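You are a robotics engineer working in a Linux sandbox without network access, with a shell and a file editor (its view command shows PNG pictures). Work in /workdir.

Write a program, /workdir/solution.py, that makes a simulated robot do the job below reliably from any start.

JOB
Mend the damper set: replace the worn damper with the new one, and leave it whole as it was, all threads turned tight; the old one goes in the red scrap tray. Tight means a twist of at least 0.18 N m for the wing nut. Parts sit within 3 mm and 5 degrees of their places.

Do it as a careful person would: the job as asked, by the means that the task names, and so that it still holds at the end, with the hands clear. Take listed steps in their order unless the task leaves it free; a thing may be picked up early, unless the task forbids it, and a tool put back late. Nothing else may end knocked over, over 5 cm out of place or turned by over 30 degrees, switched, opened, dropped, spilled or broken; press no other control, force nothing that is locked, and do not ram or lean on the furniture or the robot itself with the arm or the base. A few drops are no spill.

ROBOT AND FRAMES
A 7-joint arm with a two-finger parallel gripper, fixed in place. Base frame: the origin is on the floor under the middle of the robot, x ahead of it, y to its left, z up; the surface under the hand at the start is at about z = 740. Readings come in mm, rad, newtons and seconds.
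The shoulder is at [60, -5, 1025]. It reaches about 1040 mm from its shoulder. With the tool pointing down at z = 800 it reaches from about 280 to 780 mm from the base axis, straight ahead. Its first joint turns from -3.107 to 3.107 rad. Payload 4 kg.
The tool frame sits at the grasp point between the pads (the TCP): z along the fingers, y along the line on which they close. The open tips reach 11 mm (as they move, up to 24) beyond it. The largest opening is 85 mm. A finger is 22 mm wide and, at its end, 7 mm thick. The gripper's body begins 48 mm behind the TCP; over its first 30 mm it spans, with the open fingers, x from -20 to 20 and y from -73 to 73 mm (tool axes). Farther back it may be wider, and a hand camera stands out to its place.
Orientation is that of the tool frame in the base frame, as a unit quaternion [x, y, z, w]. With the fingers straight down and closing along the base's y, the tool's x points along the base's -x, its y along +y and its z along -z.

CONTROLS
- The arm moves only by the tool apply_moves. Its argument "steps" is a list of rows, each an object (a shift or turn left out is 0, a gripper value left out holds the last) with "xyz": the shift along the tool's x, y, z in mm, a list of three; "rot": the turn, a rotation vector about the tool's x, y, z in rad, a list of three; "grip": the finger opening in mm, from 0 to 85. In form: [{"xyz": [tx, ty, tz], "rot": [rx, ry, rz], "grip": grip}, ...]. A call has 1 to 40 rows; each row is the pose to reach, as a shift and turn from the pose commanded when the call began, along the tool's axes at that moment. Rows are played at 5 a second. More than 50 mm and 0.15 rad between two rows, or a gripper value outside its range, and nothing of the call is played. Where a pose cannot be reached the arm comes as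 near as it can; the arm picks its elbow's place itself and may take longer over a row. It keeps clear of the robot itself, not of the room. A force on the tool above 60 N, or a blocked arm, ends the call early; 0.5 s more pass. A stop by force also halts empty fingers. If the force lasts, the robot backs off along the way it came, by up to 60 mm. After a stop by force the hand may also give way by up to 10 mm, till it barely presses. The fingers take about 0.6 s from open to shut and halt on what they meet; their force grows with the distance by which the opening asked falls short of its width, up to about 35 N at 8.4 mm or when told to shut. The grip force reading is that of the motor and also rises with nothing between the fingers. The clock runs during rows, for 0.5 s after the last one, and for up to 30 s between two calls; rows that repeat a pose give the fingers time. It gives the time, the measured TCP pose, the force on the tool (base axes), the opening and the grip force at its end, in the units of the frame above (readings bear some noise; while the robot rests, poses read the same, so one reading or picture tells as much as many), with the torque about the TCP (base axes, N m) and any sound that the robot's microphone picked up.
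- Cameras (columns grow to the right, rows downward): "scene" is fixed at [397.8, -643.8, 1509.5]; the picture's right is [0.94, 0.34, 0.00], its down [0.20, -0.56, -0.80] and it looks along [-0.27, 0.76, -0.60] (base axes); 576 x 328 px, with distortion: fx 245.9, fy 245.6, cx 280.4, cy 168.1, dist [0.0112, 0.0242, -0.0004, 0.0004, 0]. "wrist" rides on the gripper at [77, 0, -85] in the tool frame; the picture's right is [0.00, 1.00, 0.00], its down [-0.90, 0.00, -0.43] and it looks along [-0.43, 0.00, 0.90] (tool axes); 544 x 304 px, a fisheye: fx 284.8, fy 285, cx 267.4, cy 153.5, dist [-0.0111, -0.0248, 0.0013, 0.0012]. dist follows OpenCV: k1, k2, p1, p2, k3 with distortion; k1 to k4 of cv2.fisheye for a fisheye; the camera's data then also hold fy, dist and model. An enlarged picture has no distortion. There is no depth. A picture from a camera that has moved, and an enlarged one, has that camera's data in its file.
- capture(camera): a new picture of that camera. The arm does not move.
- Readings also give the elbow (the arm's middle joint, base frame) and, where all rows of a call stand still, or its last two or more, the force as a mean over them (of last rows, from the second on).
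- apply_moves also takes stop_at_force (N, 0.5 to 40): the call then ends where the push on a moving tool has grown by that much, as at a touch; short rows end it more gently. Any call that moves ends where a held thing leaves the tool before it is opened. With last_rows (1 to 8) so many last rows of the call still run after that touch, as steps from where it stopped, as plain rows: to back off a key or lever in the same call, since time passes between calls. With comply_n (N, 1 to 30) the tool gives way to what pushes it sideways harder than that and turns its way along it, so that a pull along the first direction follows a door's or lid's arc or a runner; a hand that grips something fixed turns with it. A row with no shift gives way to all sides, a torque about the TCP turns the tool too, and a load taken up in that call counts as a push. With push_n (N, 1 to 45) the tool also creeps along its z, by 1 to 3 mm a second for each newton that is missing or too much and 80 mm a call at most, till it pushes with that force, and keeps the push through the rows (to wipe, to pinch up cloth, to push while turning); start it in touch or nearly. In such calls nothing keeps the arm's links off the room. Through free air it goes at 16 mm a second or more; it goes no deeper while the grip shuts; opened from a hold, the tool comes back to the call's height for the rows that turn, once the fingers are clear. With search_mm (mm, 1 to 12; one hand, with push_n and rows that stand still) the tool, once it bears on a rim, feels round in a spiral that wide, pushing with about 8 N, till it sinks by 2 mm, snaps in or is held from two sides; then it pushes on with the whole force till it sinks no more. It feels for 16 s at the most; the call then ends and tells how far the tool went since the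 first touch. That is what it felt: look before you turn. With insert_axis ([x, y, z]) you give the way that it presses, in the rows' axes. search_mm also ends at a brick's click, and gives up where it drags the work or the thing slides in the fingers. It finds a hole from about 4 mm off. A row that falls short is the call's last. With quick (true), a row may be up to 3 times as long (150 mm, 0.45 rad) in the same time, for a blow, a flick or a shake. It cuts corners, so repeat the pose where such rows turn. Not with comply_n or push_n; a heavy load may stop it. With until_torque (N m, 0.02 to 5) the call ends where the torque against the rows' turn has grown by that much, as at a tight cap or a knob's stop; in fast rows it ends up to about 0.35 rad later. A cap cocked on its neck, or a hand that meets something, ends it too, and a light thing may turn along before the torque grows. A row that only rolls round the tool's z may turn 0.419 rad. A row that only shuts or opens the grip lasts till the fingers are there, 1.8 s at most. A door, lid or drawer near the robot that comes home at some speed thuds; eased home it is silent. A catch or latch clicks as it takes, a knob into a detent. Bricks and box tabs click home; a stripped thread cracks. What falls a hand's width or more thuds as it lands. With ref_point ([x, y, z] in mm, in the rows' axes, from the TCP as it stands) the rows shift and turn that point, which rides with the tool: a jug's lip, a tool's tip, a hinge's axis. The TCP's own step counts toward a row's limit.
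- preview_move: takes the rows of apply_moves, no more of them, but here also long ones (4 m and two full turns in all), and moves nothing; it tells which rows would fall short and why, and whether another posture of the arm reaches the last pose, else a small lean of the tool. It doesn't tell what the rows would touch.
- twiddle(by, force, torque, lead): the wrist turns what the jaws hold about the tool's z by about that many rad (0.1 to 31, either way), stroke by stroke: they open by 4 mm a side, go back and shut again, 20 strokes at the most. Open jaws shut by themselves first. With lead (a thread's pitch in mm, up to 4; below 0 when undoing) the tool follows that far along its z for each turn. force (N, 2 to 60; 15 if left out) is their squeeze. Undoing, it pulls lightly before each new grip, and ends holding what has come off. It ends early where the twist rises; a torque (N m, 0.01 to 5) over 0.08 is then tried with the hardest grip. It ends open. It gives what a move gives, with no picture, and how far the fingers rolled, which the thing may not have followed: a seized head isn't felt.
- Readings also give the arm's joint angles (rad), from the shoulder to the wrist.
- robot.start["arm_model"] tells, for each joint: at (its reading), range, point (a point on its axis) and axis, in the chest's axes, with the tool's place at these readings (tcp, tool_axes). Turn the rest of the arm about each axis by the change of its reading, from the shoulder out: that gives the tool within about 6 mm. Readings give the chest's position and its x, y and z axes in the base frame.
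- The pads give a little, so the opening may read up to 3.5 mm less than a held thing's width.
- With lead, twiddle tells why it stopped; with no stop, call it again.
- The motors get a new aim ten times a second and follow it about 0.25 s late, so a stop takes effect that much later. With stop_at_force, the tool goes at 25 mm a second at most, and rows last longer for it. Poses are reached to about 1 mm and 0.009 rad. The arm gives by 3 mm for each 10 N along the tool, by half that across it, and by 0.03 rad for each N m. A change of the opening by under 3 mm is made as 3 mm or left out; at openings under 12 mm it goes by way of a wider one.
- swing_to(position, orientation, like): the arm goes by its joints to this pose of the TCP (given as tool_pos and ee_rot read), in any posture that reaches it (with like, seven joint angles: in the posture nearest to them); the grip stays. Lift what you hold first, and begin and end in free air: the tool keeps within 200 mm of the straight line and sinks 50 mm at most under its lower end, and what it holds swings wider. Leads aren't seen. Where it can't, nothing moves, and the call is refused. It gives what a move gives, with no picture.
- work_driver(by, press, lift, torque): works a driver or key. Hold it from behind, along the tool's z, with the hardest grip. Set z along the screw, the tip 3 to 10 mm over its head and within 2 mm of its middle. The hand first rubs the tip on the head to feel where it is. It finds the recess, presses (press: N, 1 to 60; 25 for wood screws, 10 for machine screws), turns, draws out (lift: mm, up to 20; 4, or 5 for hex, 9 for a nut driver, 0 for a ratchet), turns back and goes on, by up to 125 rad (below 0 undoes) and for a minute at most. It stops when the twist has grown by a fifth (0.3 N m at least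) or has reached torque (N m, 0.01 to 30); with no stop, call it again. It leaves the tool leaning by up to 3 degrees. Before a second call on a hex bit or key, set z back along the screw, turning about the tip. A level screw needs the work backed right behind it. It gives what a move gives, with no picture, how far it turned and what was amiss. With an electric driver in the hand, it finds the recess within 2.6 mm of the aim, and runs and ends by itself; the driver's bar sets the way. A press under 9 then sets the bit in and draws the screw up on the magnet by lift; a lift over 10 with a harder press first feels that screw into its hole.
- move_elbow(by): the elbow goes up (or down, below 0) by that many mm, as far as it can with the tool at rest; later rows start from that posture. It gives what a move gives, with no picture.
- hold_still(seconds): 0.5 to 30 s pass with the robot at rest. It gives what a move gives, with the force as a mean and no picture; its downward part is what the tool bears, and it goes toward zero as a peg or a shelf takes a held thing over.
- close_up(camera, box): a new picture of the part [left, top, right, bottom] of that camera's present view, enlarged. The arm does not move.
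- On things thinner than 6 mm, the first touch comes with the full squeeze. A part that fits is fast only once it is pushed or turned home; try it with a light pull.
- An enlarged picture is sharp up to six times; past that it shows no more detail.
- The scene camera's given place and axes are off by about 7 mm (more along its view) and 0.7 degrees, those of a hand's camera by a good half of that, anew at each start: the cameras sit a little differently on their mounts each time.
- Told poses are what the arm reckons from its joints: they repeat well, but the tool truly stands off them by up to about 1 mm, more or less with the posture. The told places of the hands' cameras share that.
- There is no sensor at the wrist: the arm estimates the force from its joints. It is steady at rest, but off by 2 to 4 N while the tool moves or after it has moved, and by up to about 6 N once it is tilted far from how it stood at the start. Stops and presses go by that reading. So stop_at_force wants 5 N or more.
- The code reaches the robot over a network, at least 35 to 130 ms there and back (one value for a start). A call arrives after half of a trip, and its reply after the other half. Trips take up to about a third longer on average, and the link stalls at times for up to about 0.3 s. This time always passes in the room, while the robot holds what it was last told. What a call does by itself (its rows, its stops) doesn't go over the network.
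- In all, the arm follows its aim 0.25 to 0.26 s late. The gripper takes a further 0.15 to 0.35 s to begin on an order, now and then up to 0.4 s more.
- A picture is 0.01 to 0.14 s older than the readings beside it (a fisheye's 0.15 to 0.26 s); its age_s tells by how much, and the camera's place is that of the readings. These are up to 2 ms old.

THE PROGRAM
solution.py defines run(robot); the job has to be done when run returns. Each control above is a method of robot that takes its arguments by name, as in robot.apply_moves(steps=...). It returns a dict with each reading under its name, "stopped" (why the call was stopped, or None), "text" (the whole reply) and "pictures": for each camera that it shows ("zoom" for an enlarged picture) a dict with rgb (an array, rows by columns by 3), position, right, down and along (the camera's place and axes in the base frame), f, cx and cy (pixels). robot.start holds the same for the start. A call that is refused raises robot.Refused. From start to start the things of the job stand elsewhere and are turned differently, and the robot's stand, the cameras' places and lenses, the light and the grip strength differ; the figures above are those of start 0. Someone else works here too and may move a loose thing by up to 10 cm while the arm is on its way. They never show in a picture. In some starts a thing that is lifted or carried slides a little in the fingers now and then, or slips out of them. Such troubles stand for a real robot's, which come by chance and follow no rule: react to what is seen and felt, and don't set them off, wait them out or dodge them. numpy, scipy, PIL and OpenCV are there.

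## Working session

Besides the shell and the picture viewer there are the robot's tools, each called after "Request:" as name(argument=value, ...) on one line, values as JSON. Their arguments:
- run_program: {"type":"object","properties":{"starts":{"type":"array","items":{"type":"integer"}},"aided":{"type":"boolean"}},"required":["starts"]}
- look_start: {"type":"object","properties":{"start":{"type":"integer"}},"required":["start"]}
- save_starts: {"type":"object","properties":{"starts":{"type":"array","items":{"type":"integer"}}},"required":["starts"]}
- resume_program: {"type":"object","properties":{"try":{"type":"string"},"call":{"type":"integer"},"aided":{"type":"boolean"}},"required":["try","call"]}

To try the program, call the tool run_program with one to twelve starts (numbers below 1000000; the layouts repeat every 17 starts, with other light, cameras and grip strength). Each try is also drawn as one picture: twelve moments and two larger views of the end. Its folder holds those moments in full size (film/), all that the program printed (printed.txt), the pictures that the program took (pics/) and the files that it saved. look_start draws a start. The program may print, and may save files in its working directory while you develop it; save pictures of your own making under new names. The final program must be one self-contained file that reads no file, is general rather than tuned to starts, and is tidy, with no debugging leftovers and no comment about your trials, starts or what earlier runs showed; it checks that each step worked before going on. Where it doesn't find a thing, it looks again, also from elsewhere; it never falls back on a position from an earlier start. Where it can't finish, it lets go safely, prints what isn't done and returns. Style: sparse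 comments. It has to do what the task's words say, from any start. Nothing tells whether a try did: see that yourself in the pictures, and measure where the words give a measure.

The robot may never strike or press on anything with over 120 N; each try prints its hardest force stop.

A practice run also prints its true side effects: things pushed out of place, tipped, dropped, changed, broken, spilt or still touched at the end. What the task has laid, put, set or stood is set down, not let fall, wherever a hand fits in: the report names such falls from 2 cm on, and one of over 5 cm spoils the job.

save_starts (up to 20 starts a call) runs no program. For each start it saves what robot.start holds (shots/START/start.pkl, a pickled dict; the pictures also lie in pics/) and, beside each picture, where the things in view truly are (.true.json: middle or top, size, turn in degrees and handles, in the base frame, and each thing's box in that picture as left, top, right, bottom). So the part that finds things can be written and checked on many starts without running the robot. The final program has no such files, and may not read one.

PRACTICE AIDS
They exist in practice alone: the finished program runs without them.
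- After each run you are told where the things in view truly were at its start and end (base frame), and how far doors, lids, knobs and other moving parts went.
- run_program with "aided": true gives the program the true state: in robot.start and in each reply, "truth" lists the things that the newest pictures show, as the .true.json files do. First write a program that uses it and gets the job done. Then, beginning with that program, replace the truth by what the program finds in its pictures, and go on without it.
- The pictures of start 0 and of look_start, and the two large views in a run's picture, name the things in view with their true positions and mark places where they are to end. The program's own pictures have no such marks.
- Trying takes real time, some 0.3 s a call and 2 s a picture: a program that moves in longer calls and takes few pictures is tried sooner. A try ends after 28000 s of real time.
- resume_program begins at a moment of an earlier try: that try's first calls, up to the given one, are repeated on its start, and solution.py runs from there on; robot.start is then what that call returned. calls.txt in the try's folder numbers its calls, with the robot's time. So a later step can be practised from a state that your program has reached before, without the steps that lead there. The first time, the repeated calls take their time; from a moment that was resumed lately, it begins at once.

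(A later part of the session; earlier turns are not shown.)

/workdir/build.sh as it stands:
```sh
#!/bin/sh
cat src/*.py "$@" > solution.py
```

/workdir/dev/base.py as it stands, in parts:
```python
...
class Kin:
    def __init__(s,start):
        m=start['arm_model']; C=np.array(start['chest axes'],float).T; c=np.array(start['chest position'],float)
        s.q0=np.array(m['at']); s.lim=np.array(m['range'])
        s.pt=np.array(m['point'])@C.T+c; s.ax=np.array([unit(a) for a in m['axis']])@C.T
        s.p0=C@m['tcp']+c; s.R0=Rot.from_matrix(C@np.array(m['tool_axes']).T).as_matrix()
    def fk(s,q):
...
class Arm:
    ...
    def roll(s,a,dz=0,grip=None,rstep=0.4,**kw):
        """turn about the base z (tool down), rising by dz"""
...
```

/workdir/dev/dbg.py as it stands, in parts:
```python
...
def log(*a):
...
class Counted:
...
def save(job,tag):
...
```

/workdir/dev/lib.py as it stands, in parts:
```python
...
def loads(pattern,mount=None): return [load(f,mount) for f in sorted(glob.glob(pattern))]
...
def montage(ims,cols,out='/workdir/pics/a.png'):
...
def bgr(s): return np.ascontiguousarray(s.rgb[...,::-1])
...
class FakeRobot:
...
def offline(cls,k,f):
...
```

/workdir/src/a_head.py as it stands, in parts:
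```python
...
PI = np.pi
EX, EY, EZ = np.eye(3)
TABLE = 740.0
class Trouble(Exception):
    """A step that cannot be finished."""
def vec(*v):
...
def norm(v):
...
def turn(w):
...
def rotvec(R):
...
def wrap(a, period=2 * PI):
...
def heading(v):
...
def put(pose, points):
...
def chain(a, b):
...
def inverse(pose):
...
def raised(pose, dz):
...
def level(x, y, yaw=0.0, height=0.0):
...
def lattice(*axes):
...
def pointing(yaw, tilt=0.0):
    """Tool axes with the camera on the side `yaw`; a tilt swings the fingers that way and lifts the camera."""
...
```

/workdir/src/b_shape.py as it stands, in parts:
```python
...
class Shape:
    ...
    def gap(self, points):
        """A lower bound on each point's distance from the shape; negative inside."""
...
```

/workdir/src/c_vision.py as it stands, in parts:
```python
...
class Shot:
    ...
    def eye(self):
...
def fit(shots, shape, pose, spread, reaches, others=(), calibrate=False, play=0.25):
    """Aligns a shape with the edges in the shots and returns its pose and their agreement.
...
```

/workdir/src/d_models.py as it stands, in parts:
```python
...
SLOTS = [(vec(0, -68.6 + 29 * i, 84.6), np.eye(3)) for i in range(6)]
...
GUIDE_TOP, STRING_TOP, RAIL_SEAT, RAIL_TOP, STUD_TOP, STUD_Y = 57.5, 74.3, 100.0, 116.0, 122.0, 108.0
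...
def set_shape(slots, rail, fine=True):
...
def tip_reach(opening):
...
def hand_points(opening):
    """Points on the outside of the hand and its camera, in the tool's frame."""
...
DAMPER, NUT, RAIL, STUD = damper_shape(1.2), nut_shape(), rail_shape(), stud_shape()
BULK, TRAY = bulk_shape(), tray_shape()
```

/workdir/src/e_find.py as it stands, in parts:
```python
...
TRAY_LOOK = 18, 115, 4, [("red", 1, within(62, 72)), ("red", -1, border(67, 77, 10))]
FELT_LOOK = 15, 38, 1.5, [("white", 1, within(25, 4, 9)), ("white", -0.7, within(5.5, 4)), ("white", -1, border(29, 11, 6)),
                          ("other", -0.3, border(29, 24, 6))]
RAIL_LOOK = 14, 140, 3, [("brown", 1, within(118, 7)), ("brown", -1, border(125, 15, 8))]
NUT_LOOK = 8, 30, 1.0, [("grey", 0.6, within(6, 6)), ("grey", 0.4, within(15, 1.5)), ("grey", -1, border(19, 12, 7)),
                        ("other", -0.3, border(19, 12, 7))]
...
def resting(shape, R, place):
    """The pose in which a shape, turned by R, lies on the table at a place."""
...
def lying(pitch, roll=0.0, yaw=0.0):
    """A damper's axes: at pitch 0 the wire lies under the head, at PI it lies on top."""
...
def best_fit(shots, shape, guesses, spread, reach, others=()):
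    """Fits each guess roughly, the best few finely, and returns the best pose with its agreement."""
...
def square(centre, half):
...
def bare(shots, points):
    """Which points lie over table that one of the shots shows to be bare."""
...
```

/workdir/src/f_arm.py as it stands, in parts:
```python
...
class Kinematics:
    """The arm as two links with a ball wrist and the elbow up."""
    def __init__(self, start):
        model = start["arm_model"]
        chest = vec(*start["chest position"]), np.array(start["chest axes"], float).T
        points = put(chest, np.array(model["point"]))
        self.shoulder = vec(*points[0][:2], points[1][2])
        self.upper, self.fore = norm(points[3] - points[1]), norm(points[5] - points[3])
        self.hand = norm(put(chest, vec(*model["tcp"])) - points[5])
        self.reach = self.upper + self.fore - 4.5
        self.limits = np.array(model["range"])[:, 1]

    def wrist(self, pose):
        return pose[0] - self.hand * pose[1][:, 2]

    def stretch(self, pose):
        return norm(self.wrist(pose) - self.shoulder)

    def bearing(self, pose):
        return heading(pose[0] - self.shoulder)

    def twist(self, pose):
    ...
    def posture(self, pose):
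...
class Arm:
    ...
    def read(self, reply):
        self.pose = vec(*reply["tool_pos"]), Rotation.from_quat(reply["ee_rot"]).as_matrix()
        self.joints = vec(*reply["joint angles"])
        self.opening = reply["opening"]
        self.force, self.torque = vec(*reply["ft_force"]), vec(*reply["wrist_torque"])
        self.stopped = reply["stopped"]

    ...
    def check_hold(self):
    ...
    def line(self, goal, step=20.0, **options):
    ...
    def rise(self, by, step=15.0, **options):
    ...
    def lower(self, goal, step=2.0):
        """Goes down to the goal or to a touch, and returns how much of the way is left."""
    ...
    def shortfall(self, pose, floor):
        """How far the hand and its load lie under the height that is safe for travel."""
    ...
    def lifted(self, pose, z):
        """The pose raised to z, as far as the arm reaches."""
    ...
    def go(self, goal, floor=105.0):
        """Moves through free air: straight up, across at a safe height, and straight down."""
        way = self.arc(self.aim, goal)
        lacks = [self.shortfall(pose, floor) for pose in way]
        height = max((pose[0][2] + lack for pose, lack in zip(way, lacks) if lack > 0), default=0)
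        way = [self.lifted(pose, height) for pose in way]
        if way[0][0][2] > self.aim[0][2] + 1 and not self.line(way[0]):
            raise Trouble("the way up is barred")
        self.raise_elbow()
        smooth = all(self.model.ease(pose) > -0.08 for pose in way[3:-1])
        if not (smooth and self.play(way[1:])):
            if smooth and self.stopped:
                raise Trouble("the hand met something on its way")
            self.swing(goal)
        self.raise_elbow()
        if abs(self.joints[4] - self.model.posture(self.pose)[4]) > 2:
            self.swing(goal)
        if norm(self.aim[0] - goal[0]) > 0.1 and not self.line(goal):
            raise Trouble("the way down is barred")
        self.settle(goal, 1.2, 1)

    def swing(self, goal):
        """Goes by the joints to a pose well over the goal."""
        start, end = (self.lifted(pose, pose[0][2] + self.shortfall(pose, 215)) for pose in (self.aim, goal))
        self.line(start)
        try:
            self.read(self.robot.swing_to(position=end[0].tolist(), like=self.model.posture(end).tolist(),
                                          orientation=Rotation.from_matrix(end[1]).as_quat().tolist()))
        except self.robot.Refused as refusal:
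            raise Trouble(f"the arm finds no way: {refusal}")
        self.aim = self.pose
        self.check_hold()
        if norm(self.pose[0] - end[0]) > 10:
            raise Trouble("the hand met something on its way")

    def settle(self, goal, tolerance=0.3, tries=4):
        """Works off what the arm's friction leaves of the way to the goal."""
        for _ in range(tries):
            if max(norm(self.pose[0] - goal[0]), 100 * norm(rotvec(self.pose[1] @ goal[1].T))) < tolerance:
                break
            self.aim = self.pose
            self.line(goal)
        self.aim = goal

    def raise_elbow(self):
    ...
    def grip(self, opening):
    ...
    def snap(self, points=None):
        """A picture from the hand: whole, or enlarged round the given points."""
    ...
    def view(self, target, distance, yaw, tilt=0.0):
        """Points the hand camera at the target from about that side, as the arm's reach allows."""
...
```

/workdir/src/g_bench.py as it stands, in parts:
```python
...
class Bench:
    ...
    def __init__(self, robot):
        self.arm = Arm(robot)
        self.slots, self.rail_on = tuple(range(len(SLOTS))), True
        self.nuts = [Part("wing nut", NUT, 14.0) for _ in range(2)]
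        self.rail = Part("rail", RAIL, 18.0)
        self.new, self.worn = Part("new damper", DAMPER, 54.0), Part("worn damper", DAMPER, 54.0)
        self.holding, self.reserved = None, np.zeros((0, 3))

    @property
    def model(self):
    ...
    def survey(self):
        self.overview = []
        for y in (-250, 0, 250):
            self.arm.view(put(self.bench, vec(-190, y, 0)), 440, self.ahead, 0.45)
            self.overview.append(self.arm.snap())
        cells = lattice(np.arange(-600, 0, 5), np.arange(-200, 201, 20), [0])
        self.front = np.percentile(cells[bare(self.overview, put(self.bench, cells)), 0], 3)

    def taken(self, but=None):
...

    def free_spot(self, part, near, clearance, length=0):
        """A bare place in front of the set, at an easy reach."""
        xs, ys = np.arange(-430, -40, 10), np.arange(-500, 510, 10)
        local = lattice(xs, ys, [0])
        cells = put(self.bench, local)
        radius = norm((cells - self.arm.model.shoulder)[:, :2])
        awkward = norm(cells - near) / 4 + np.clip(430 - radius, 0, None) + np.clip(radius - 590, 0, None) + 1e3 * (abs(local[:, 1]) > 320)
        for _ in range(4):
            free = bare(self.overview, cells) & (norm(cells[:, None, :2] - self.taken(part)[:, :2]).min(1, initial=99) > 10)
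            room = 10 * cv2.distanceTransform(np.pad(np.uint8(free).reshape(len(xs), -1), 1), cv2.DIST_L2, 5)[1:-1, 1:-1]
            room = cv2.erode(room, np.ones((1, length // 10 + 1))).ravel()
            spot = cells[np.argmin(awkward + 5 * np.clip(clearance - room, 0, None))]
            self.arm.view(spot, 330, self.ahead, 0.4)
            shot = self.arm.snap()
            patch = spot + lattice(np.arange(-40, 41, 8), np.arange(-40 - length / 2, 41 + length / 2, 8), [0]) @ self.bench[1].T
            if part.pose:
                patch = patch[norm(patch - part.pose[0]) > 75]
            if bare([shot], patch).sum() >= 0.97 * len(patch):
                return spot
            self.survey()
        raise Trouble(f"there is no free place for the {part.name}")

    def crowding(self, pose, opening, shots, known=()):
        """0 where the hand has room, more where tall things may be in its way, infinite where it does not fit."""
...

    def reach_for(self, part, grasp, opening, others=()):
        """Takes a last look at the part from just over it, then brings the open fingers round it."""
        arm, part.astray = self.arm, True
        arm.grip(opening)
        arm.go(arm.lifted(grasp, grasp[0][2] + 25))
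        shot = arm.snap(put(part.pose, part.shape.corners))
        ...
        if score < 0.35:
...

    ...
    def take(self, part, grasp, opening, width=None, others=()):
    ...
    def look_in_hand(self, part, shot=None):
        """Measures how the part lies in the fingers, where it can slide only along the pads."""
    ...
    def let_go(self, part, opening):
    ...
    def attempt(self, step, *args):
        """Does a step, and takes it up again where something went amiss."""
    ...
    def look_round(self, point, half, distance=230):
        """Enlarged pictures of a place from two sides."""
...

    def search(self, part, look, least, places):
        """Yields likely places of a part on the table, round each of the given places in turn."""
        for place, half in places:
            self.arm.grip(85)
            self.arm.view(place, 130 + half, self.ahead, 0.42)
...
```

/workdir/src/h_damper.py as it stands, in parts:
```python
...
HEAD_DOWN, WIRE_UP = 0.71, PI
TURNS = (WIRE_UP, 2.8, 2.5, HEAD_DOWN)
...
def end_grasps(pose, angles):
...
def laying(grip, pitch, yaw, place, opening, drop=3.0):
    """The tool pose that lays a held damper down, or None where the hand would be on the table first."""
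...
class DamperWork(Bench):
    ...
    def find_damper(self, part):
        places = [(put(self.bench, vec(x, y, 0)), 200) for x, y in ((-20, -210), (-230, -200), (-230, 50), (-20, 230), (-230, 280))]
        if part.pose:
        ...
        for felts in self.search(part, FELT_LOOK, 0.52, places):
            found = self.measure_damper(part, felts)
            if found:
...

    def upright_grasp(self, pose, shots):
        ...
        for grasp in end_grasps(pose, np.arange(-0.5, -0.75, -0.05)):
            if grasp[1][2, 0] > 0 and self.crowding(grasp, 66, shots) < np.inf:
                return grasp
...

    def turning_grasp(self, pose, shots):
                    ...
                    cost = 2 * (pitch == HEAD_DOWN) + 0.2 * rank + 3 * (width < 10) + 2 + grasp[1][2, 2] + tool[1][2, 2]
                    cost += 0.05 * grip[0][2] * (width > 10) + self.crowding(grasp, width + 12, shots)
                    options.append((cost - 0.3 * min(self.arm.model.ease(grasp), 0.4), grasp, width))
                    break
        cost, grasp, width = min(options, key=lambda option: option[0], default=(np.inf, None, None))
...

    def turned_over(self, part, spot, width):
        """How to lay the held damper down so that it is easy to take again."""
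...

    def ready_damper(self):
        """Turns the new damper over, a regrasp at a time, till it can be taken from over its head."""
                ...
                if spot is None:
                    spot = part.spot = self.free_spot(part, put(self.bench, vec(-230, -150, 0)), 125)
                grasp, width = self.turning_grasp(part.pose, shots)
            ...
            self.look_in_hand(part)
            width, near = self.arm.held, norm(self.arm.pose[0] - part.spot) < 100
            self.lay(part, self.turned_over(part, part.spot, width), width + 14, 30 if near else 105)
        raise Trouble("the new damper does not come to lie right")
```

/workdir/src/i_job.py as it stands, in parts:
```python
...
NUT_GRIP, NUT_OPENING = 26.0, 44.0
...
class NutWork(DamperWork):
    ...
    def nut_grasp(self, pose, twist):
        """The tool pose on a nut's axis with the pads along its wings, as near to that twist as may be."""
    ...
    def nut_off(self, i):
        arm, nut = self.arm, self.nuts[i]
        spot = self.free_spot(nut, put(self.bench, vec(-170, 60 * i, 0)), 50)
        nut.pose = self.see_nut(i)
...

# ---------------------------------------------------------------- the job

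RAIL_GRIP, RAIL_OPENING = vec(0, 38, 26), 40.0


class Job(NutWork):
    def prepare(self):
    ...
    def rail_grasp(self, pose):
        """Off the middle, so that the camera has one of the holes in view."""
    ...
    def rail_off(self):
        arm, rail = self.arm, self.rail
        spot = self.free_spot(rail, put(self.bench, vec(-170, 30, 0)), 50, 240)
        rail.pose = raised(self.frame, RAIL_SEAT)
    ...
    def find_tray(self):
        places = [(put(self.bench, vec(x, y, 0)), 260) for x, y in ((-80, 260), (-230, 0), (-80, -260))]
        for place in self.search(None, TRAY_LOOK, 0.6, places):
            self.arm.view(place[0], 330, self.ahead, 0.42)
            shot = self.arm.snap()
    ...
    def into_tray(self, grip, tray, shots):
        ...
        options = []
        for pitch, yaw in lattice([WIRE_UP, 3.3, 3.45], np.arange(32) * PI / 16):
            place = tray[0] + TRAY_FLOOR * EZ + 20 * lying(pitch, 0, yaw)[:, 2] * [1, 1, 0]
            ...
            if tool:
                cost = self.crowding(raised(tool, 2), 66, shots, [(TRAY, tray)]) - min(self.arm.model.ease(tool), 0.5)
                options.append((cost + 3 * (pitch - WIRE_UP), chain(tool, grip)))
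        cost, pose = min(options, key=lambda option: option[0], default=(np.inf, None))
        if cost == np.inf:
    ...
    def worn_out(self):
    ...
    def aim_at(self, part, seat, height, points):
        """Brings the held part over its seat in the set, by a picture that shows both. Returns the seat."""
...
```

```bash
cd /workdir && python3 - <<'E'
s=open('src/f_arm.py').read()
s=s.replace('''        self.limits = np.array(model["range"])[:, 1]
''','''        self.limits = np.array(model["range"])[:, 1]
        self.axes = list(zip(points, np.array(model["axis"]) @ chest[1].T, model["at"]))
        self.tool = chain(chest, (vec(*model["tcp"]), np.array(model["tool_axes"], float).T))

    def forward(self, joints):
        pose = self.tool
        for (point, axis, at), q in zip(self.axes[::-1], joints[::-1]):
            R = turn(axis * (q - at))
            pose = chain((point - R @ point, R), pose)
        return pose
''')
i=s.index('    def swing(self'); k=s.index('    def settle')
s=s[:i]+'''    def swing(self, goal):
        """Goes by the joints, in short hops, to a pose well over the goal."""
        for floor in (200, 260, 320):
            start, end = (self.lifted(pose, pose[0][2] + self.shortfall(pose, floor)) for pose in (self.aim, goal))
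            self.line(start)
            target = self.model.posture(end)
            hops = np.linspace(self.joints, target, int(abs(target - self.joints).max() / 0.7) + 2)[1:]
            if all(self.shortfall(self.model.forward(joints), 170) < 0 for joints in hops[:-1]):
                break
        for joints in hops:
            p, R = self.model.forward(joints)
            try:
                self.read(self.robot.swing_to(position=p.tolist(), like=joints.tolist(),
                                              orientation=Rotation.from_matrix(R).as_quat().tolist()))
            except self.robot.Refused as refusal:
                raise Trouble(f"the arm finds no way: {refusal}")
            self.aim = self.pose
            self.check_hold()
            if norm(self.pose[0] - p) > 10:
                raise Trouble("the hand met something on its way")
        self.line(end)

'''+s[k:]
s=s.replace('''        smooth = all(self.model.ease(pose) > -0.08 for pose in way[3:-1])
''','''        smooth = self.joints[5] > 0.1 and all(self.model.ease(pose) > -0.08 for pose in way[3:-1])
''')
s=s.replace('''        if abs(self.joints[4] - self.model.posture(self.pose)[4]) > 2:
''','''        if self.joints[5] < 0:
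''')
open('src/f_arm.py','w').write(s)

s=open('src/g_bench.py').read()
i=s.index('    def free_spot'); k=s.index('    def reach_for')
s=s[:i]+'''    def free_spot(self, part, near, clearance, length=0, burden=None):
        """A bare place in front of the set, at an easy reach."""
        xs, ys = np.arange(-430, -40, 10), np.arange(-600, 510, 10)
        local = lattice(xs, ys, [0])
        cells = put(self.bench, local)
        radius = norm((cells - self.arm.model.shoulder)[:, :2])
        awkward = norm(local - near) / 4 + abs(radius - radius.clip(420, 590)) + 1e3 * (abs(local[:, 1] + 70) > 400)
        for _ in range(4):
            free = bare(self.overview, cells) & (norm(cells[:, None, :2] - self.taken(part)[:, :2]).min(1, initial=99) > 10)
            room = 10 * cv2.distanceTransform(np.pad(np.uint8(free).reshape(len(xs), -1), 1), cv2.DIST_L2, 5)[1:-1, 1:-1]
            room = cv2.erode(room, np.ones((1, length // 10 + 1))).ravel()
            cost = awkward + 5 * np.clip(clearance - room, 0, None)
            if burden:
                shortlist = [i for i in np.argsort(cost) if not (local[i] % 30).any()][:30]
                spot = cells[min(shortlist, key=lambda i: cost[i] + 200 * burden(cells[i]))]
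            else:
                spot = cells[cost.argmin()]
            self.arm.view(spot, 330, self.ahead, 0.4)
            patch = spot + lattice(np.arange(-40, 41, 8), np.arange(-40 - length / 2, 41 + length / 2, 8), [0]) @ self.bench[1].T
            if part.pose:
                patch = patch[norm(patch - part.pose[0]) > 75]
            if bare([self.arm.snap()], patch).sum() >= 0.97 * len(patch):
                return spot
            self.survey()
        raise Trouble(f"there is no free place for the {part.name}")

    def burden(self, pose, opening, shots, known=()):
        """0 for an easy pose, more where the arm is cramped or tall things may be near, infinite where the hand does not fit."""
        ease, wrist = self.arm.model.ease(pose), put(inverse(self.bench), self.arm.model.wrist(pose))
        local = hand_points(round(opening))
        points, margin = put(pose, local), 0.8 + 0.045 * (tip_reach(opening) - local[:, 2])
        height = points[:, 2] - TABLE
        if ease < 0.03 or (height < margin - 1).any() or abs(wrist[1] + 100) > 570 or wrist[0] > 160:
            return np.inf
        unknown = (height < 110) & (put(inverse(self.bench), points)[:, 0] > self.front)
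        parked = [(part.shape, part.pose) for part in (*self.nuts, self.rail) if part.pose and part is not self.holding]
        for shape, frame in ((BULK, self.frame), *parked, *known):
            inner = put(inverse(frame), points)
            if (shape.gap(inner) < margin).any():
                return np.inf
            unknown &= shape.gap(inner * [1, 1, 0] + EZ) > 8
        unknown[unknown] = ~bare(shots, points[unknown])
        return np.inf if (height[unknown] < 58).any() else unknown.sum() / 30 + 3 * max(0.35 - ease, 0)

'''+s[k:]
s=s.replace("for y in (-250, 0, 250):","for y in (-380, -60, 250):")
open('src/g_bench.py','w').write(s)

s=open('src/h_damper.py').read()
s=s.replace("self.crowding(grasp, 66, shots) < np.inf","self.burden(grasp, 66, shots) < 1")
s=s.replace('''                    cost += 0.05 * grip[0][2] * (width > 10) + self.crowding(grasp, width + 12, shots)
                    options.append((cost - 0.3 * min(self.arm.model.ease(grasp), 0.4), grasp, width))
''','''                    cost += 0.05 * grip[0][2] * (width > 10) + self.burden(grasp, width + 12, shots)
                    options.append((cost, grasp, width))
''')
i=s.index('    def turned_over'); k=s.index('    def ready_damper')
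s=s[:i]+'''    def next_burden(self, spot, pitch, yaw):
        """The burden of taking a damper again that was laid down like this."""
        after = resting(DAMPER, lying(HEAD_DOWN if pitch == HEAD_DOWN else WIRE_UP, 0, yaw), spot)
        grasp = next(grasp for grasp in end_grasps(after, [PI if pitch == HEAD_DOWN else -0.55])
                     if (grasp[1][2, 0] < 0) == (pitch == HEAD_DOWN))
        return min(self.burden(raised(grasp, 2), 66, self.overview), 3)

    def spot_burden(self, spot):
        burdens = np.array([self.next_burden(spot, WIRE_UP, yaw) for yaw in np.arange(16) * PI / 8])
        return (burdens + 0.15 * np.roll(burdens, 8)).min()

    def turned_over(self, part, width):
        """How to lay the held damper down so that it is easy to take again."""
        for pitch in TURNS:
            options = []
            for yaw in np.arange(32) * PI / 16:
                tool = laying(part.grip, pitch, yaw, part.spot, width)
                if tool:
                    cost = self.burden(raised(tool, 2), width + 12, self.overview)
                    options.append((cost + min(self.next_burden(part.spot, pitch, yaw), 1), chain(tool, part.grip)))
            cost, pose = min(options, key=lambda option: option[0], default=(np.inf, None))
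            if cost < np.inf:
                return pose
        raise Trouble("the damper cannot be laid down as it is held")

'''+s[k:]
s=s.replace("self.free_spot(part, put(self.bench, vec(-230, -150, 0)), 125)","self.free_spot(part, vec(-230, -100, 0), 90, burden=self.spot_burden)")
s=s.replace("self.turned_over(part, part.spot, width)","self.turned_over(part, width)")
open('src/h_damper.py','w').write(s)

s=open('src/i_job.py').read()
s=s.replace("put(self.bench, vec(-170, 60 * i, 0)), 50)","vec(-170, 60 * i, 0), 50)").replace("put(self.bench, vec(-170, 30, 0)), 50, 240)","vec(-170, 30, 0), 50, 240)")
s=s.replace("lattice([WIRE_UP, 3.3, 3.45], np.arange(32) * PI / 16)","lattice([3.5, 3.65], np.arange(32) * PI / 16)")
s=s.replace('''                cost = self.crowding(raised(tool, 2), 66, shots, [(TRAY, tray)]) - min(self.arm.model.ease(tool), 0.5)
                options.append((cost + 3 * (pitch - WIRE_UP), chain(tool, grip)))
''','''                options.append((pitch + self.burden(raised(tool, 2), 66, shots, [(TRAY, tray)]), chain(tool, grip)))
''')
open('src/i_job.py','w').write(s)
E
cat > /tmp/v.py <<'E'
exec(open('/workdir/dev/lib.py').read())
st=FakeRobot(9).start; m=Kinematics(st); print(st['arm_model']['tool_axes'], m.forward(vec(*st['joint angles']))[0], st['tool_pos'])
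for q,p in (([-0.76,0.02,0.18,2.22,-0.53,0.72,1.32],[339.4,-207.8,969.3]),([1.87,1.19,1.06,2.12,1.17,-0.16,-2.57],[427.8,349.3,775.8])): print(m.forward(vec(*q))[0],p)
P=(vec(500,200,900),pointing(0.7,0.6)); F=m.forward(m.posture(P)); print(F[0]-P[0],rotvec(F[1]@P[1].T))
j=offline(Job,9,'runs/017_start9/state_surveyed_35.pickle')
t=time.time()
for x in (-330,-300,-270,-240,-210,-180):
    print(x,' '.join(f'{j.spot_burden(put(j.bench,vec(x,y,0))):5.2f}' for y in range(-480,331,60)))
print(time.time()-t)
E
python3 /tmp/v.py
```

```text
[[-1.0, 0.0003, 0.0], [0.0003, 1.0, 0.0009], [0.0, 0.0009, -1.0]] [ 454.99   66.48 1067.68] [454.9, 66.9, 1067.2]
[ 339.14 -205.24  967.81] [339.4, -207.8, 969.3]
[427.43 345.57 775.08] [427.8, 349.3, 775.8]
[-0.13  1.    0.16] [-0.  0.  0.]Traceback (most recent call last):
  File "/tmp/v.py", line 5, in <module>
    j=offline(Job,9,'runs/017_start9/state_surveyed_35.pickle')
  File "<string>", line 35, in offline
  File "<string>", line 14, in restore
FileNotFoundError: [Errno 2] No such file or directory: 'runs/017_start9/state_surveyed_35.pickle'
```

```bash
cd /workdir && ls runs/017_start9/state*; sed -i 's/state_surveyed_35/state_surveyed_3[0-9]/; s#offline(Job,9,\(.*\))#offline(Job,9,glob.glob(\1)[0])#' /tmp/v.py; python3 /tmp/v.py | tail -7
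```

```text
runs/017_start9/state_nut0_295.pickle
runs/017_start9/state_nut1_402.pickle
runs/017_start9/state_rail_430.pickle
runs/017_start9/state_ready_177.pickle
runs/017_start9/state_surveyed_37.pickle
-330  0.53  1.09  0.88  1.35  3.45  1.24  1.26  1.38  3.45  1.21  0.92  0.84  0.90  0.76
-300  0.40  1.02  1.23  1.26  1.38  1.36  1.24  3.45  1.28  1.25  1.30  1.08  0.83  0.73
-270  0.27  0.65  1.04  0.91  1.15  1.32  1.20  3.45  1.31  1.00  1.21  0.97  0.75  0.69
-240  0.27  0.54  0.76  0.82  1.35  1.25  1.31  1.34  1.39  0.92  1.10  1.03  0.67  0.65
-210  0.91  0.42  0.65  1.09  1.22  0.95  1.36  0.83  1.30  1.22  3.45  1.18  3.45  0.59
-180  0.84  0.71  0.78  0.95  1.08  1.23  3.45  1.19  1.22  1.15  3.45  3.45  3.45  3.45
0.6030304431915283
```

```bash
cd /workdir && python3 - <<'E'
s=open('src/g_bench.py').read()
s=s.replace("1e3 * (abs(local[:, 1] + 70) > 400)","1e3 * (abs(local[:, 1] + 90) > 420)")
s=s.replace('''        self.holding, self.reserved = None, np.zeros((0, 3))
''','''        self.holding, self.reserved, self.regrasps = None, np.zeros((0, 3)), 0
''')
s=s.replace('''    def search(self, part, look, least, places):
        """Yields likely places of a part on the table, round each of the given places in turn."""
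        for place, half in places:
''','''    def search(self, look, least, last, first=(), close=130):
        """Yields likely places of a thing on the table: round its last pose, then all over the bench."""
        places = [(last[0], close), (last[0], 250)] if last else []
        spots = (*first, (-20, -210), (-230, -200), (-230, 50), (-20, 230), (-230, 280), (-230, -450), (130, 0))
        for place, half in places + [(put(self.bench, vec(x, y, 0)), 200) for x, y in dict.fromkeys(spots)]:
            place = vec(*place[:2], TABLE)
''')
open('src/g_bench.py','w').write(s)

s=open('src/h_damper.py').read()
s=s.replace("self.burden(grasp, 66, shots) < 1:","self.burden(grasp, 66, shots) < (0.8 if self.regrasps < 4 else 3):")
s=s.replace('''            width, near =''','''            self.regrasps += 1
            width, near =''')
i=s.index("        places = [(put(self.bench"); k=s.index("            found = self.measure_damper")
s=s[:i]+"        for felts in self.search(FELT_LOOK, 0.52, part.pose):\n"+s[k:]
open('src/h_damper.py','w').write(s)

s=open('src/i_job.py').read()
s=s.replace('''        places = [(put(self.bench, vec(x, y, 0)), 260) for x, y in ((-80, 260), (-230, 0), (-80, -260))]
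        for place in self.search(None, TRAY_LOOK, 0.6, places):
''','''        for place in self.search(TRAY_LOOK, 0.6, None, [(-20, 230)]):
''')
s=s.replace('''

# ---------------------------------------------------------------- the job
''','''
    def find_nut(self, nut):
        for place in self.search(NUT_LOOK, 0.4, nut.pose, close=50):
            shots = list(self.look_round(place[0], 28, 170))
            guesses = [level(*place[0][:2], yaw) for yaw in np.arange(12) * PI / 12]
            pose, score = best_fit(shots, NUT, guesses, (3, 3, 0.7, 0.01, 0.01, 0.15), 5)
            if score > 0.5:
                nut.pose = pose
                return
        raise Trouble("a wing nut is nowhere to be seen")

    def nut_onto_stud(self, i):
        arm, nut, stud = self.arm, self.nuts[i], self.stud(i)
        if self.holding is not nut:
            self.find_nut(nut)
            self.take(nut, self.nut_grasp(nut.pose, 0), NUT_OPENING)
            arm.rise(20)
        R = pointing(arm.model.bearing(stud) + PI / 2)
        aside = stud[0] + NUT_GRIP * EZ - 20 * R[:, 0], R
        arm.go(arm.lifted(aside, aside[0][2] + 10))
        shot = arm.snap(np.vstack([put(arm.pose, arm.load), square(stud[0], 10)]))
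        self.look_in_hand(nut, shot)
        stud, score = fit([shot], STUD, stud, (1.5, 1.5, 0.2, 0.003, 0.003, 0.003), (3, 2, 1, 0.6, 0.4), [(NUT, chain(arm.pose, nut.grip))])
        goal = stud[0] - R @ nut.grip[0], R
        arm.line(raised(goal, 4), 5.0)
        arm.settle(raised(goal, 4), 0.2)
        return goal


# ---------------------------------------------------------------- the job
''')
s+='''
    def find_rail(self):
        rail = self.rail
        for place in self.search(RAIL_LOOK, 0.5, rail.pose, close=150):
            yaw = heading(rail.pose[1][:, 0])
            guess = level(*place[0][:2], yaw + wrap(heading(place[1][:, 1]) - yaw, PI))
            shots = list(self.look_round(place[0], 130, 300))
            pose, score = fit(shots, RAIL, guess, (4, 4, 1, 0.01, 0.02, 0.05), (9, 6, 4, 2.5, 1.5, 1))
            if score > 0.45:
                rail.pose = pose
                return
        raise Trouble("the rail is nowhere to be seen")

    def rail_back(self):
        arm, rail, seat = self.arm, self.rail, (RAIL_SEAT * EZ, np.eye(3))
        if self.holding is not rail:
            if rail.astray:
                self.find_rail()
            self.take(rail, self.rail_grasp(rail.pose), RAIL_OPENING)
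            arm.rise(30)
        self.look_in_hand(rail)
        arm.go(chain(raised(chain(self.frame, seat), 30), inverse(rail.grip)))
        for _ in range(2):
            place = self.aim_at(rail, seat, 22, lattice([-70, 70], [-125, 125], [100]))
        left = arm.lower(chain(raised(place, -2), inverse(rail.grip)), 1.5)
        self.look_in_hand(rail)
        if left > 4:
            raise Trouble("the rail does not go over its studs")
        self.let_go(rail, RAIL_OPENING)
        rail.pose, self.rail_on = None, True
        arm.rise(35)
'''
open('src/i_job.py','w').write(s)
E
cat > dev/e3.py <<'E'
def run(robot):
    j=Job(Counted(robot))
    j.prepare(); log('slot',j.slot,'front',j.front,'mount',j.arm.mount*[1,1,1,1e3,1e3,1e3,1e3]); save(j,'surveyed')
    j.attempt(j.ready_damper); save(j,'ready')
    j.nut_off(0); save(j,'nut0'); j.nut_off(1); save(j,'nut1')
    j.rail_off(); save(j,'rail'); j.worn_out(); save(j,'worn'); j.attempt(j.new_in); save(j,'new')
    S=list(j.look_round(put(j.frame,SLOTS[2][0]),45,170))
    fit(S,DAMPER,chain(j.frame,SLOTS[2]),(2,2,4,.05,.05,.05),(4,2.5,1.5,1,.6),[(set_shape((0,1,3,4,5),False),j.frame)])
    j.rail_back(); save(j,'railback'); j.goal=j.nut_onto_stud(0); save(j,'onto')
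E
./build.sh dev/dbg.py dev/e3.py
```

```text
(no output)
```

Request:
run_program(starts=[5], aided=true)

```text
start 5: the program crashed; ended at 507 s after 326 calls; force stops 0; side effects: none; picture: runs/019_start5/film.png
truly, at the start (base frame, mm): damper middle [630.0, 182.0, 802.0], turned -90.0 degrees; damper middle [630.0, 153.0, 802.0], turned -90.0 degrees; damper middle [630.0, 124.0, 802.0], turned -90.0 degrees; new damper middle [605.0, -85.0, 764.0], turned 16.0 degrees; damper middle [630.0, 66.0, 802.0], turned -90.0 degrees; damper middle [630.0, 37.0, 802.0], turned -90.0 degrees; damper rail middle [630.0, 110.0, 848.0], turned -90.0 degrees; wing nut middle [630.0, 218.0, 865.0], turned -90.0 degrees; wing nut middle [630.0, 2.0, 865.0], turned -90.0 degrees; worn damper middle [630.0, 95.0, 802.0], turned -90.0 degrees; red scrap tray top [525.0, 335.0, 744.0], turned 104.0 degrees; bass key block middle [612.0, -257.0, 784.0], turned -90.0 degrees; key slip middle [640.0, -199.0, 757.0], turned 0.0 degrees
truly, at the end (base frame, mm): damper middle [630.0, 182.0, 802.0], turned -90.0 degrees; damper middle [630.0, 153.0, 802.0], turned -90.0 degrees; damper middle [630.0, 124.0, 802.0], turned -90.0 degrees; new damper middle [481.0, -199.0, 764.0], turned 90.0 degrees; damper middle [630.0, 66.0, 802.0], turned -90.0 degrees; damper middle [630.0, 37.0, 802.0], turned -90.0 degrees; damper rail middle [630.0, 110.0, 848.0], turned -90.0 degrees; wing nut middle [630.0, 218.0, 865.0], turned -90.0 degrees; wing nut middle [630.0, 2.0, 865.0], turned -90.0 degrees; worn damper middle [630.0, 95.0, 802.0], turned -90.0 degrees; red scrap tray top [525.0, 335.0, 744.0], turned 104.0 degrees; bass key block middle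 [612.0, -257.0, 784.0], turned -90.0 degrees; key slip middle [635.0, -204.0, 757.0], turned -12.0 degrees; damper stand middle [664.0, -117.0, 766.0], turned -57.0 degrees; natural key middle [690.0, -361.0, 755.0], turned -90.0 degrees; sharp key middle [716.0, -408.0, 759.0], turned -90.0 degrees
Traceback (most recent call last):
  File "solution.py", line 1569, in run
    j.attempt(j.ready_damper); save(j,'ready')
    ~~~~~~~~~^^^^^^^^^^^^^^^^
  File "solution.py", line 1092, in attempt
    raise last
  File "solution.py", line 1086, in attempt
    return step(*args)
  File "solution.py", line 1241, in ready_damper
    self.take(part, grasp, width + 12, width)
    ~~~~~~~~~^^^^^^^^^^^^^^^^^^^^^^^^^^^^^^^^
  File "solution.py", line 1042, in take
    self.reach_for(part, grasp, opening, others)
    ~~~~~~~~~~~~~~^^^^^^^^^^^^^^^^^^^^^^^^^^^^^^
  File "solution.py", line 1026, in reach_for
    raise Trouble(f"the fingers do not get round the {part.name}")
<run_path>.Trouble: the fingers do not get round the new damper
```

```bash
cd /workdir && grep -v 'scan\|spin\|STOP play<line<lower' runs/019_start5/log.txt | tail -n +6 | cut -c1-230 | head -50
```

```text
[36 58s] SAVED surveyed
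[51 83s]   fit best:measure_damper<find_damper<ready_damper DAMPER [13, 14] 0.67 [586.1  -91.3  754.18] rv[109.3 -81.7 -38.1]
[60 94s] spot new damper [ 480.58 -220.14  740.  ] [-150. -330.    0.]
[65 101s]   fit reach_for<take<ready_damper DAMPER [17] 0.88 [585.94 -91.49 753.92] rv[109.6 -82.2 -36.9] d [-0.17 -0.19 -0.26] [-0.47 -0.92  0.15]
[67 104s] lower reach_for<take<ready_damper left 0.0 p [584.7 -92.5 764. ] err [-0.16 -0.55 -0.91] [ 0.08  0.28 -0.33] F [-0.5  0.9  1.2] T [-0.02  0.03  0.04] g 66.0 q [-0.29  0.82 -0.13  1.63  0.06  0.61  0.44] 
[70 107s] shut p [585.6 -91.8 764.8] err [ 0.74  0.15 -0.11] [ 0.34 -0.15  0.26] F [0.2 1.1 0.1] T [-0.12  0.11 -0.06] g 54.1 q [-0.3   0.82 -0.14  1.64  0.06  0.6   0.45] 
[74 111s]   fit look_in_hand<ready_damper<attempt DAMPER [18] 0.86 [-1.19  0.04 10.67] rv[-43.8 -43.8  82.4] d [-0.38  0.05 -0.19] [ 0.85 -1.43  0.15]
[81 123s] lower lay<ready_damper<attempt left 7.5 p [ 481.  -220.5  764.8] err [ 0.3 -0.1  0. ] [ 0.   -0.01  0.16] F [0.5 0.2 0.9] T [-0.03  0.04  0.05] g 54.1 q [-0.67  0.81 -0.19  1.68  0.05  0.73  2.08] 
[83 125s] let go new damper [ 481.02 -220.39  754.07] rv[130.9   0.4   0.2]
[98 150s]   fit best:measure_damper<find_damper<ready_damper DAMPER [20, 21] 0.61 [ 481.33 -220.45  753.85] rv[130.6   0.3   0.4]
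[107 167s]   fit reach_for<take<ready_damper DAMPER [23] 0.77 [ 481.17 -219.21  753.86] rv[131.3   0.1   0.2] d [-0.15  1.24  0.02] [ 0.65  0.11 -0.2 ]
[111 171s] lower reach_for<take<ready_damper left 21.0 p [ 481.2 -208.3  784.5] err [-0.3  0.4 -0.2] [0.07 0.42 0.34] F [-0.6 -0.9  0.4] T [ 0.11 -0.15 -0.07] g 66.0 q [0.33 0.93 0.39 1.95 1.03 0.65 0.55] 
[111 171s] TROUBLE reach_for<take<ready_damper the fingers do not get round the new damper
[125 195s]   fit best:measure_damper<find_damper<ready_damper DAMPER [25, 26] 0.68 [ 481.23 -220.29  753.65] rv[130.6   0.3   0.4]
[132 204s] spot new damper [ 480.58 -220.14  740.  ] [-150. -330.    0.]
[137 213s]   fit reach_for<take<ready_damper DAMPER [29] 0.79 [ 480.96 -219.22  753.84] rv[131.5   0.1   0.1] d [-0.27  1.07  0.19] [ 0.92  0.14 -0.24]
[145 222s] lower reach_for<take<ready_damper left 15.6 p [ 481.1 -208.6  778.9] err [-0.2  0.3  0.3] [0. 0. 0.] F [-0.6  0.6 -0.6] T [-0.03 -0.11  0.05] g 66.0 q [ 0.05  0.91 -0.02  1.95  1.29  0.92  0.35] 
[145 222s] TROUBLE reach_for<take<ready_damper the fingers do not get round the new damper
[158 244s]   fit best:measure_damper<find_damper<ready_damper DAMPER [31, 32] 0.67 [ 481.3  -220.34  753.98] rv[130.5   0.3   0.5]
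[164 253s] spot new damper [ 480.58 -220.14  740.  ] [-150. -330.    0.]
[169 262s]   fit reach_for<take<ready_damper DAMPER [35] 0.77 [ 480.94 -219.19  753.95] rv[131.2   0.1   0.1] d [-0.36  1.14 -0.02] [ 0.71  0.18 -0.3 ]
[173 267s] lower reach_for<take<ready_damper left 13.2 p [ 480.9 -207.9  776.8] err [-0.8  1.  -0.7] [0. 0. 0.] F [ 0.  -0.3  0.8] T [ 0.32 -0.13 -0.01] g 66.0 q [0.1  0.92 0.06 1.95 1.26 0.87 0.36] 
[173 267s] TROUBLE reach_for<take<ready_damper the fingers do not get round the new damper
[189 294s]   fit best:measure_damper<find_damper<ready_damper DAMPER [37, 38] 0.61 [ 481.35 -220.33  753.99] rv[130.6   0.3   0.4]
[196 303s] spot new damper [ 480.58 -220.14  740.  ] [-150. -330.    0.]
[201 312s]   fit reach_for<take<ready_damper DAMPER [41] 0.77 [ 480.74 -219.3   754.04] rv[131.3   0.1   0.2] d [-0.61  1.03  0.05] [ 0.63  0.12 -0.22]
[205 317s] lower reach_for<take<ready_damper left 12.2 p [ 480.4 -207.3  775.8] err [-0.7  0.8 -0.6] [-0.07 -0.07  0.03] F [1.  1.1 0.5] T [-0.19 -0.12 -0.13] g 66.0 q [-0.02  0.93 -0.12  1.95  1.35  0.99  0.32] 
[205 317s] TROUBLE reach_for<take<ready_damper the fingers do not get round the new damper
[221 343s]   fit best:measure_damper<find_damper<ready_damper DAMPER [43, 44] 0.72 [ 481.27 -220.49  753.93] rv[129.2   0.4   0.4]
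[227 351s] spot new damper [ 480.58 -220.14  740.  ] [-150. -330.    0.]
[232 360s]   fit reach_for<take<ready_damper DAMPER [47] 0.79 [ 480.99 -219.26  754.16] rv[130.1   0.1   0.2] d [-0.29  1.23  0.23] [ 0.94  0.07 -0.29]
[236 366s] lower reach_for<take<ready_damper left 11.6 p [ 480.3 -208.1  774.9] err [-0.7  0.4  0.2] [-0.18  0.11 -0.14] F [0.2 0.1 0.5] T [ 0.03 -0.05 -0.02] g 66.0 q [0.08 0.94 0.01 1.94 1.3  0.93 0.32] 
[236 366s] TROUBLE reach_for<take<ready_damper the fingers do not get round the new damper
[251 391s]   fit best:measure_damper<find_damper<ready_damper DAMPER [49, 50] 0.61 [ 481.27 -220.43  753.7 ] rv[130.7   0.3   0.5]
[257 399s] spot new damper [ 480.58 -220.14  740.  ] [-150. -330.    0.]
[262 408s]   fit reach_for<take<ready_damper DAMPER [53] 0.76 [ 480.87 -219.53  754.06] rv[131.7   0.1   0.1] d [-0.4   0.9   0.36] [ 0.99  0.21 -0.27]
[266 413s] lower reach_for<take<ready_damper left 8.3 p [ 481.5 -208.9  771.7] err [0.6 0.6 0. ] [-0.15  0.15 -0.07] F [0.  0.3 1.3] T [ 0.09 -0.18 -0.04] g 66.0 q [0.07 0.93 0.02 1.94 1.28 0.89 0.35] 
[266 413s] TROUBLE reach_for<take<ready_damper the fingers do not get round the new damper
[281 438s]   fit best:measure_damper<find_damper<ready_damper DAMPER [55, 56] 0.73 [ 481.26 -220.2   753.27] rv[131.3   0.6   0.1]
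[287 447s] spot new damper [ 480.58 -220.14  740.  ] [-150. -330.    0.]
[292 456s]   fit reach_for<take<ready_damper DAMPER [59] 0.77 [ 481.14 -219.59  753.71] rv[132.5   0.2   0.2] d [-0.12  0.62  0.44] [ 1.19 -0.18 -0.26]
[296 461s] lower reach_for<take<ready_damper left 8.0 p [ 479.9 -208.   771. ] err [-0.9  0.9 -0.3] [0. 0. 0.] F [ 0.  -0.1  1.1] T [ 0.15 -0.03 -0.08] g 66.0 q [ 0.05  0.92 -0.01  1.95  1.3   0.9   0.36] 
[296 461s] TROUBLE reach_for<take<ready_damper the fingers do not get round the new damper
[309 483s]   fit best:measure_damper<find_damper<ready_damper DAMPER [61, 62] 0.72 [ 481.35 -220.49  753.98] rv[129.7   0.4   0.4]
[316 492s] spot new damper [ 480.58 -220.14  740.  ] [-150. -330.    0.]
[322 502s]   fit reach_for<take<ready_damper DAMPER [65] 0.79 [ 480.84 -219.3   754.09] rv[130.5   0.1   0.2] d [-0.52  1.19  0.11] [ 0.81  0.07 -0.28]
[326 507s] lower reach_for<take<ready_damper left 7.6 p [ 480.3 -207.7  771. ] err [-0.4  0.3  0.3] [0.07 0.14 0.11] F [-0.1 -1.4  1.1] T [0.27 0.03 0.03] g 66.0 q [0.11 0.94 0.07 1.94 1.26 0.87 0.35] 
[326 507s] TROUBLE reach_for<take<ready_damper the fingers do not get round the new damper
```

View /workdir/runs/019_start5/film.png

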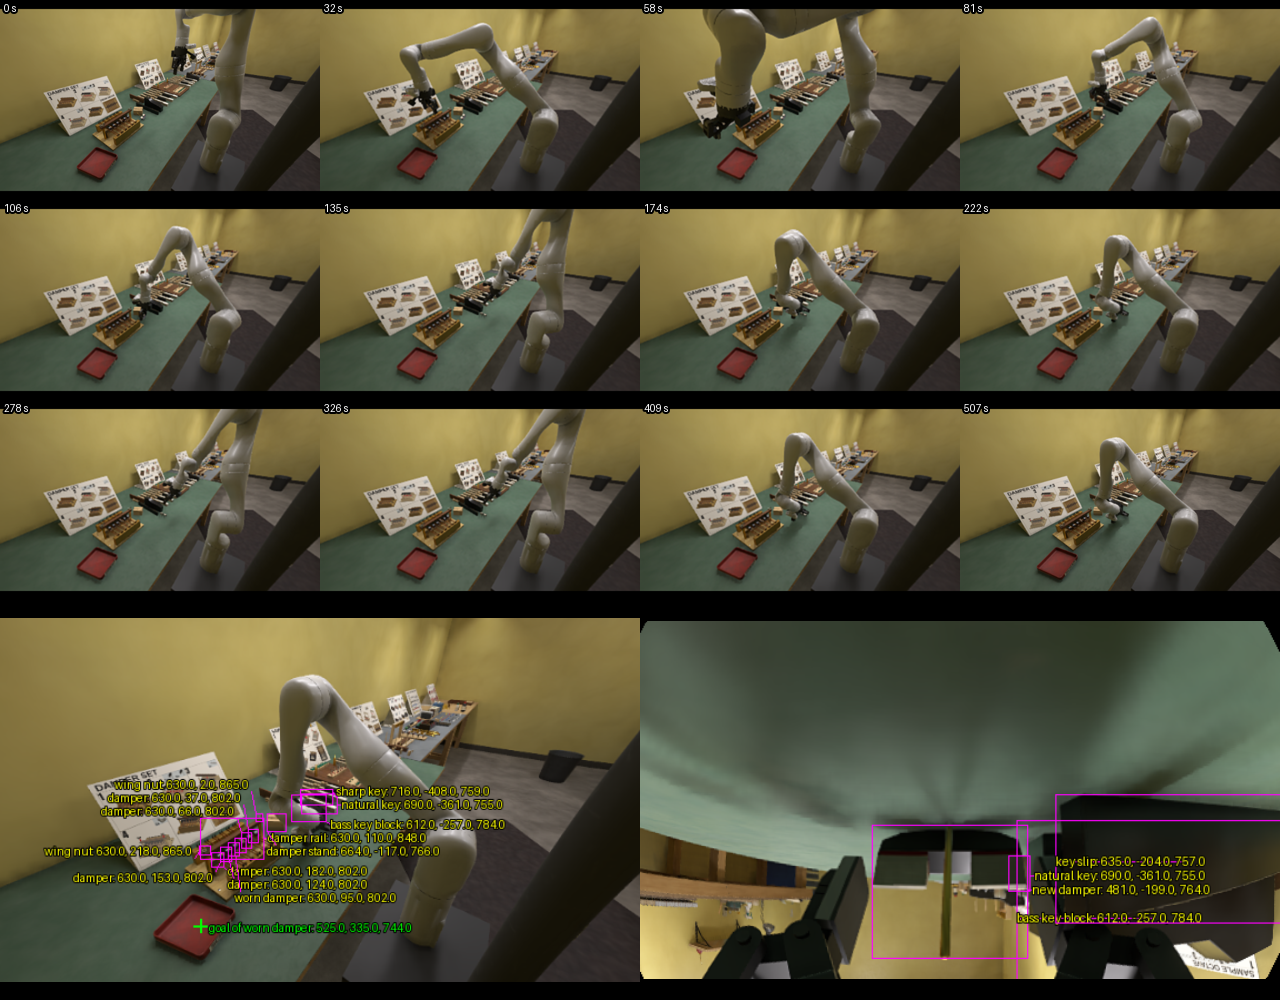

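```bash
cd /workdir && cat > /tmp/v.py <<'E'
exec(open('/workdir/dev/lib.py').read())
S=loads('runs/019_start5/009*')+loads('runs/019_start5/016*')+loads('runs/019_start5/022*')+loads('runs/019_start5/020*')
ims=[]
for s in S:
    im=bgr(s).copy(); m=s.green>0.8; im2=im.copy(); im2[m]=(im2[m]*.5+[127,0,127]).astype(np.uint8)
    L=s.logs-s.table
    ims+=[im,im2,np.uint8(np.clip((L[...,2]+2)*80,0,255))]
montage([i[:304] for i in ims],3); print([s.table for s in S])
E
python3 /tmp/v.py
```

```text
[array([-0.16, -0.2 ,  4.59], dtype=float32), array([-0.16, -0.2 ,  4.59], dtype=float32), array([-0.16, -0.2 ,  4.59], dtype=float32), array([-0.16, -0.2 ,  4.59], dtype=float32)]
```

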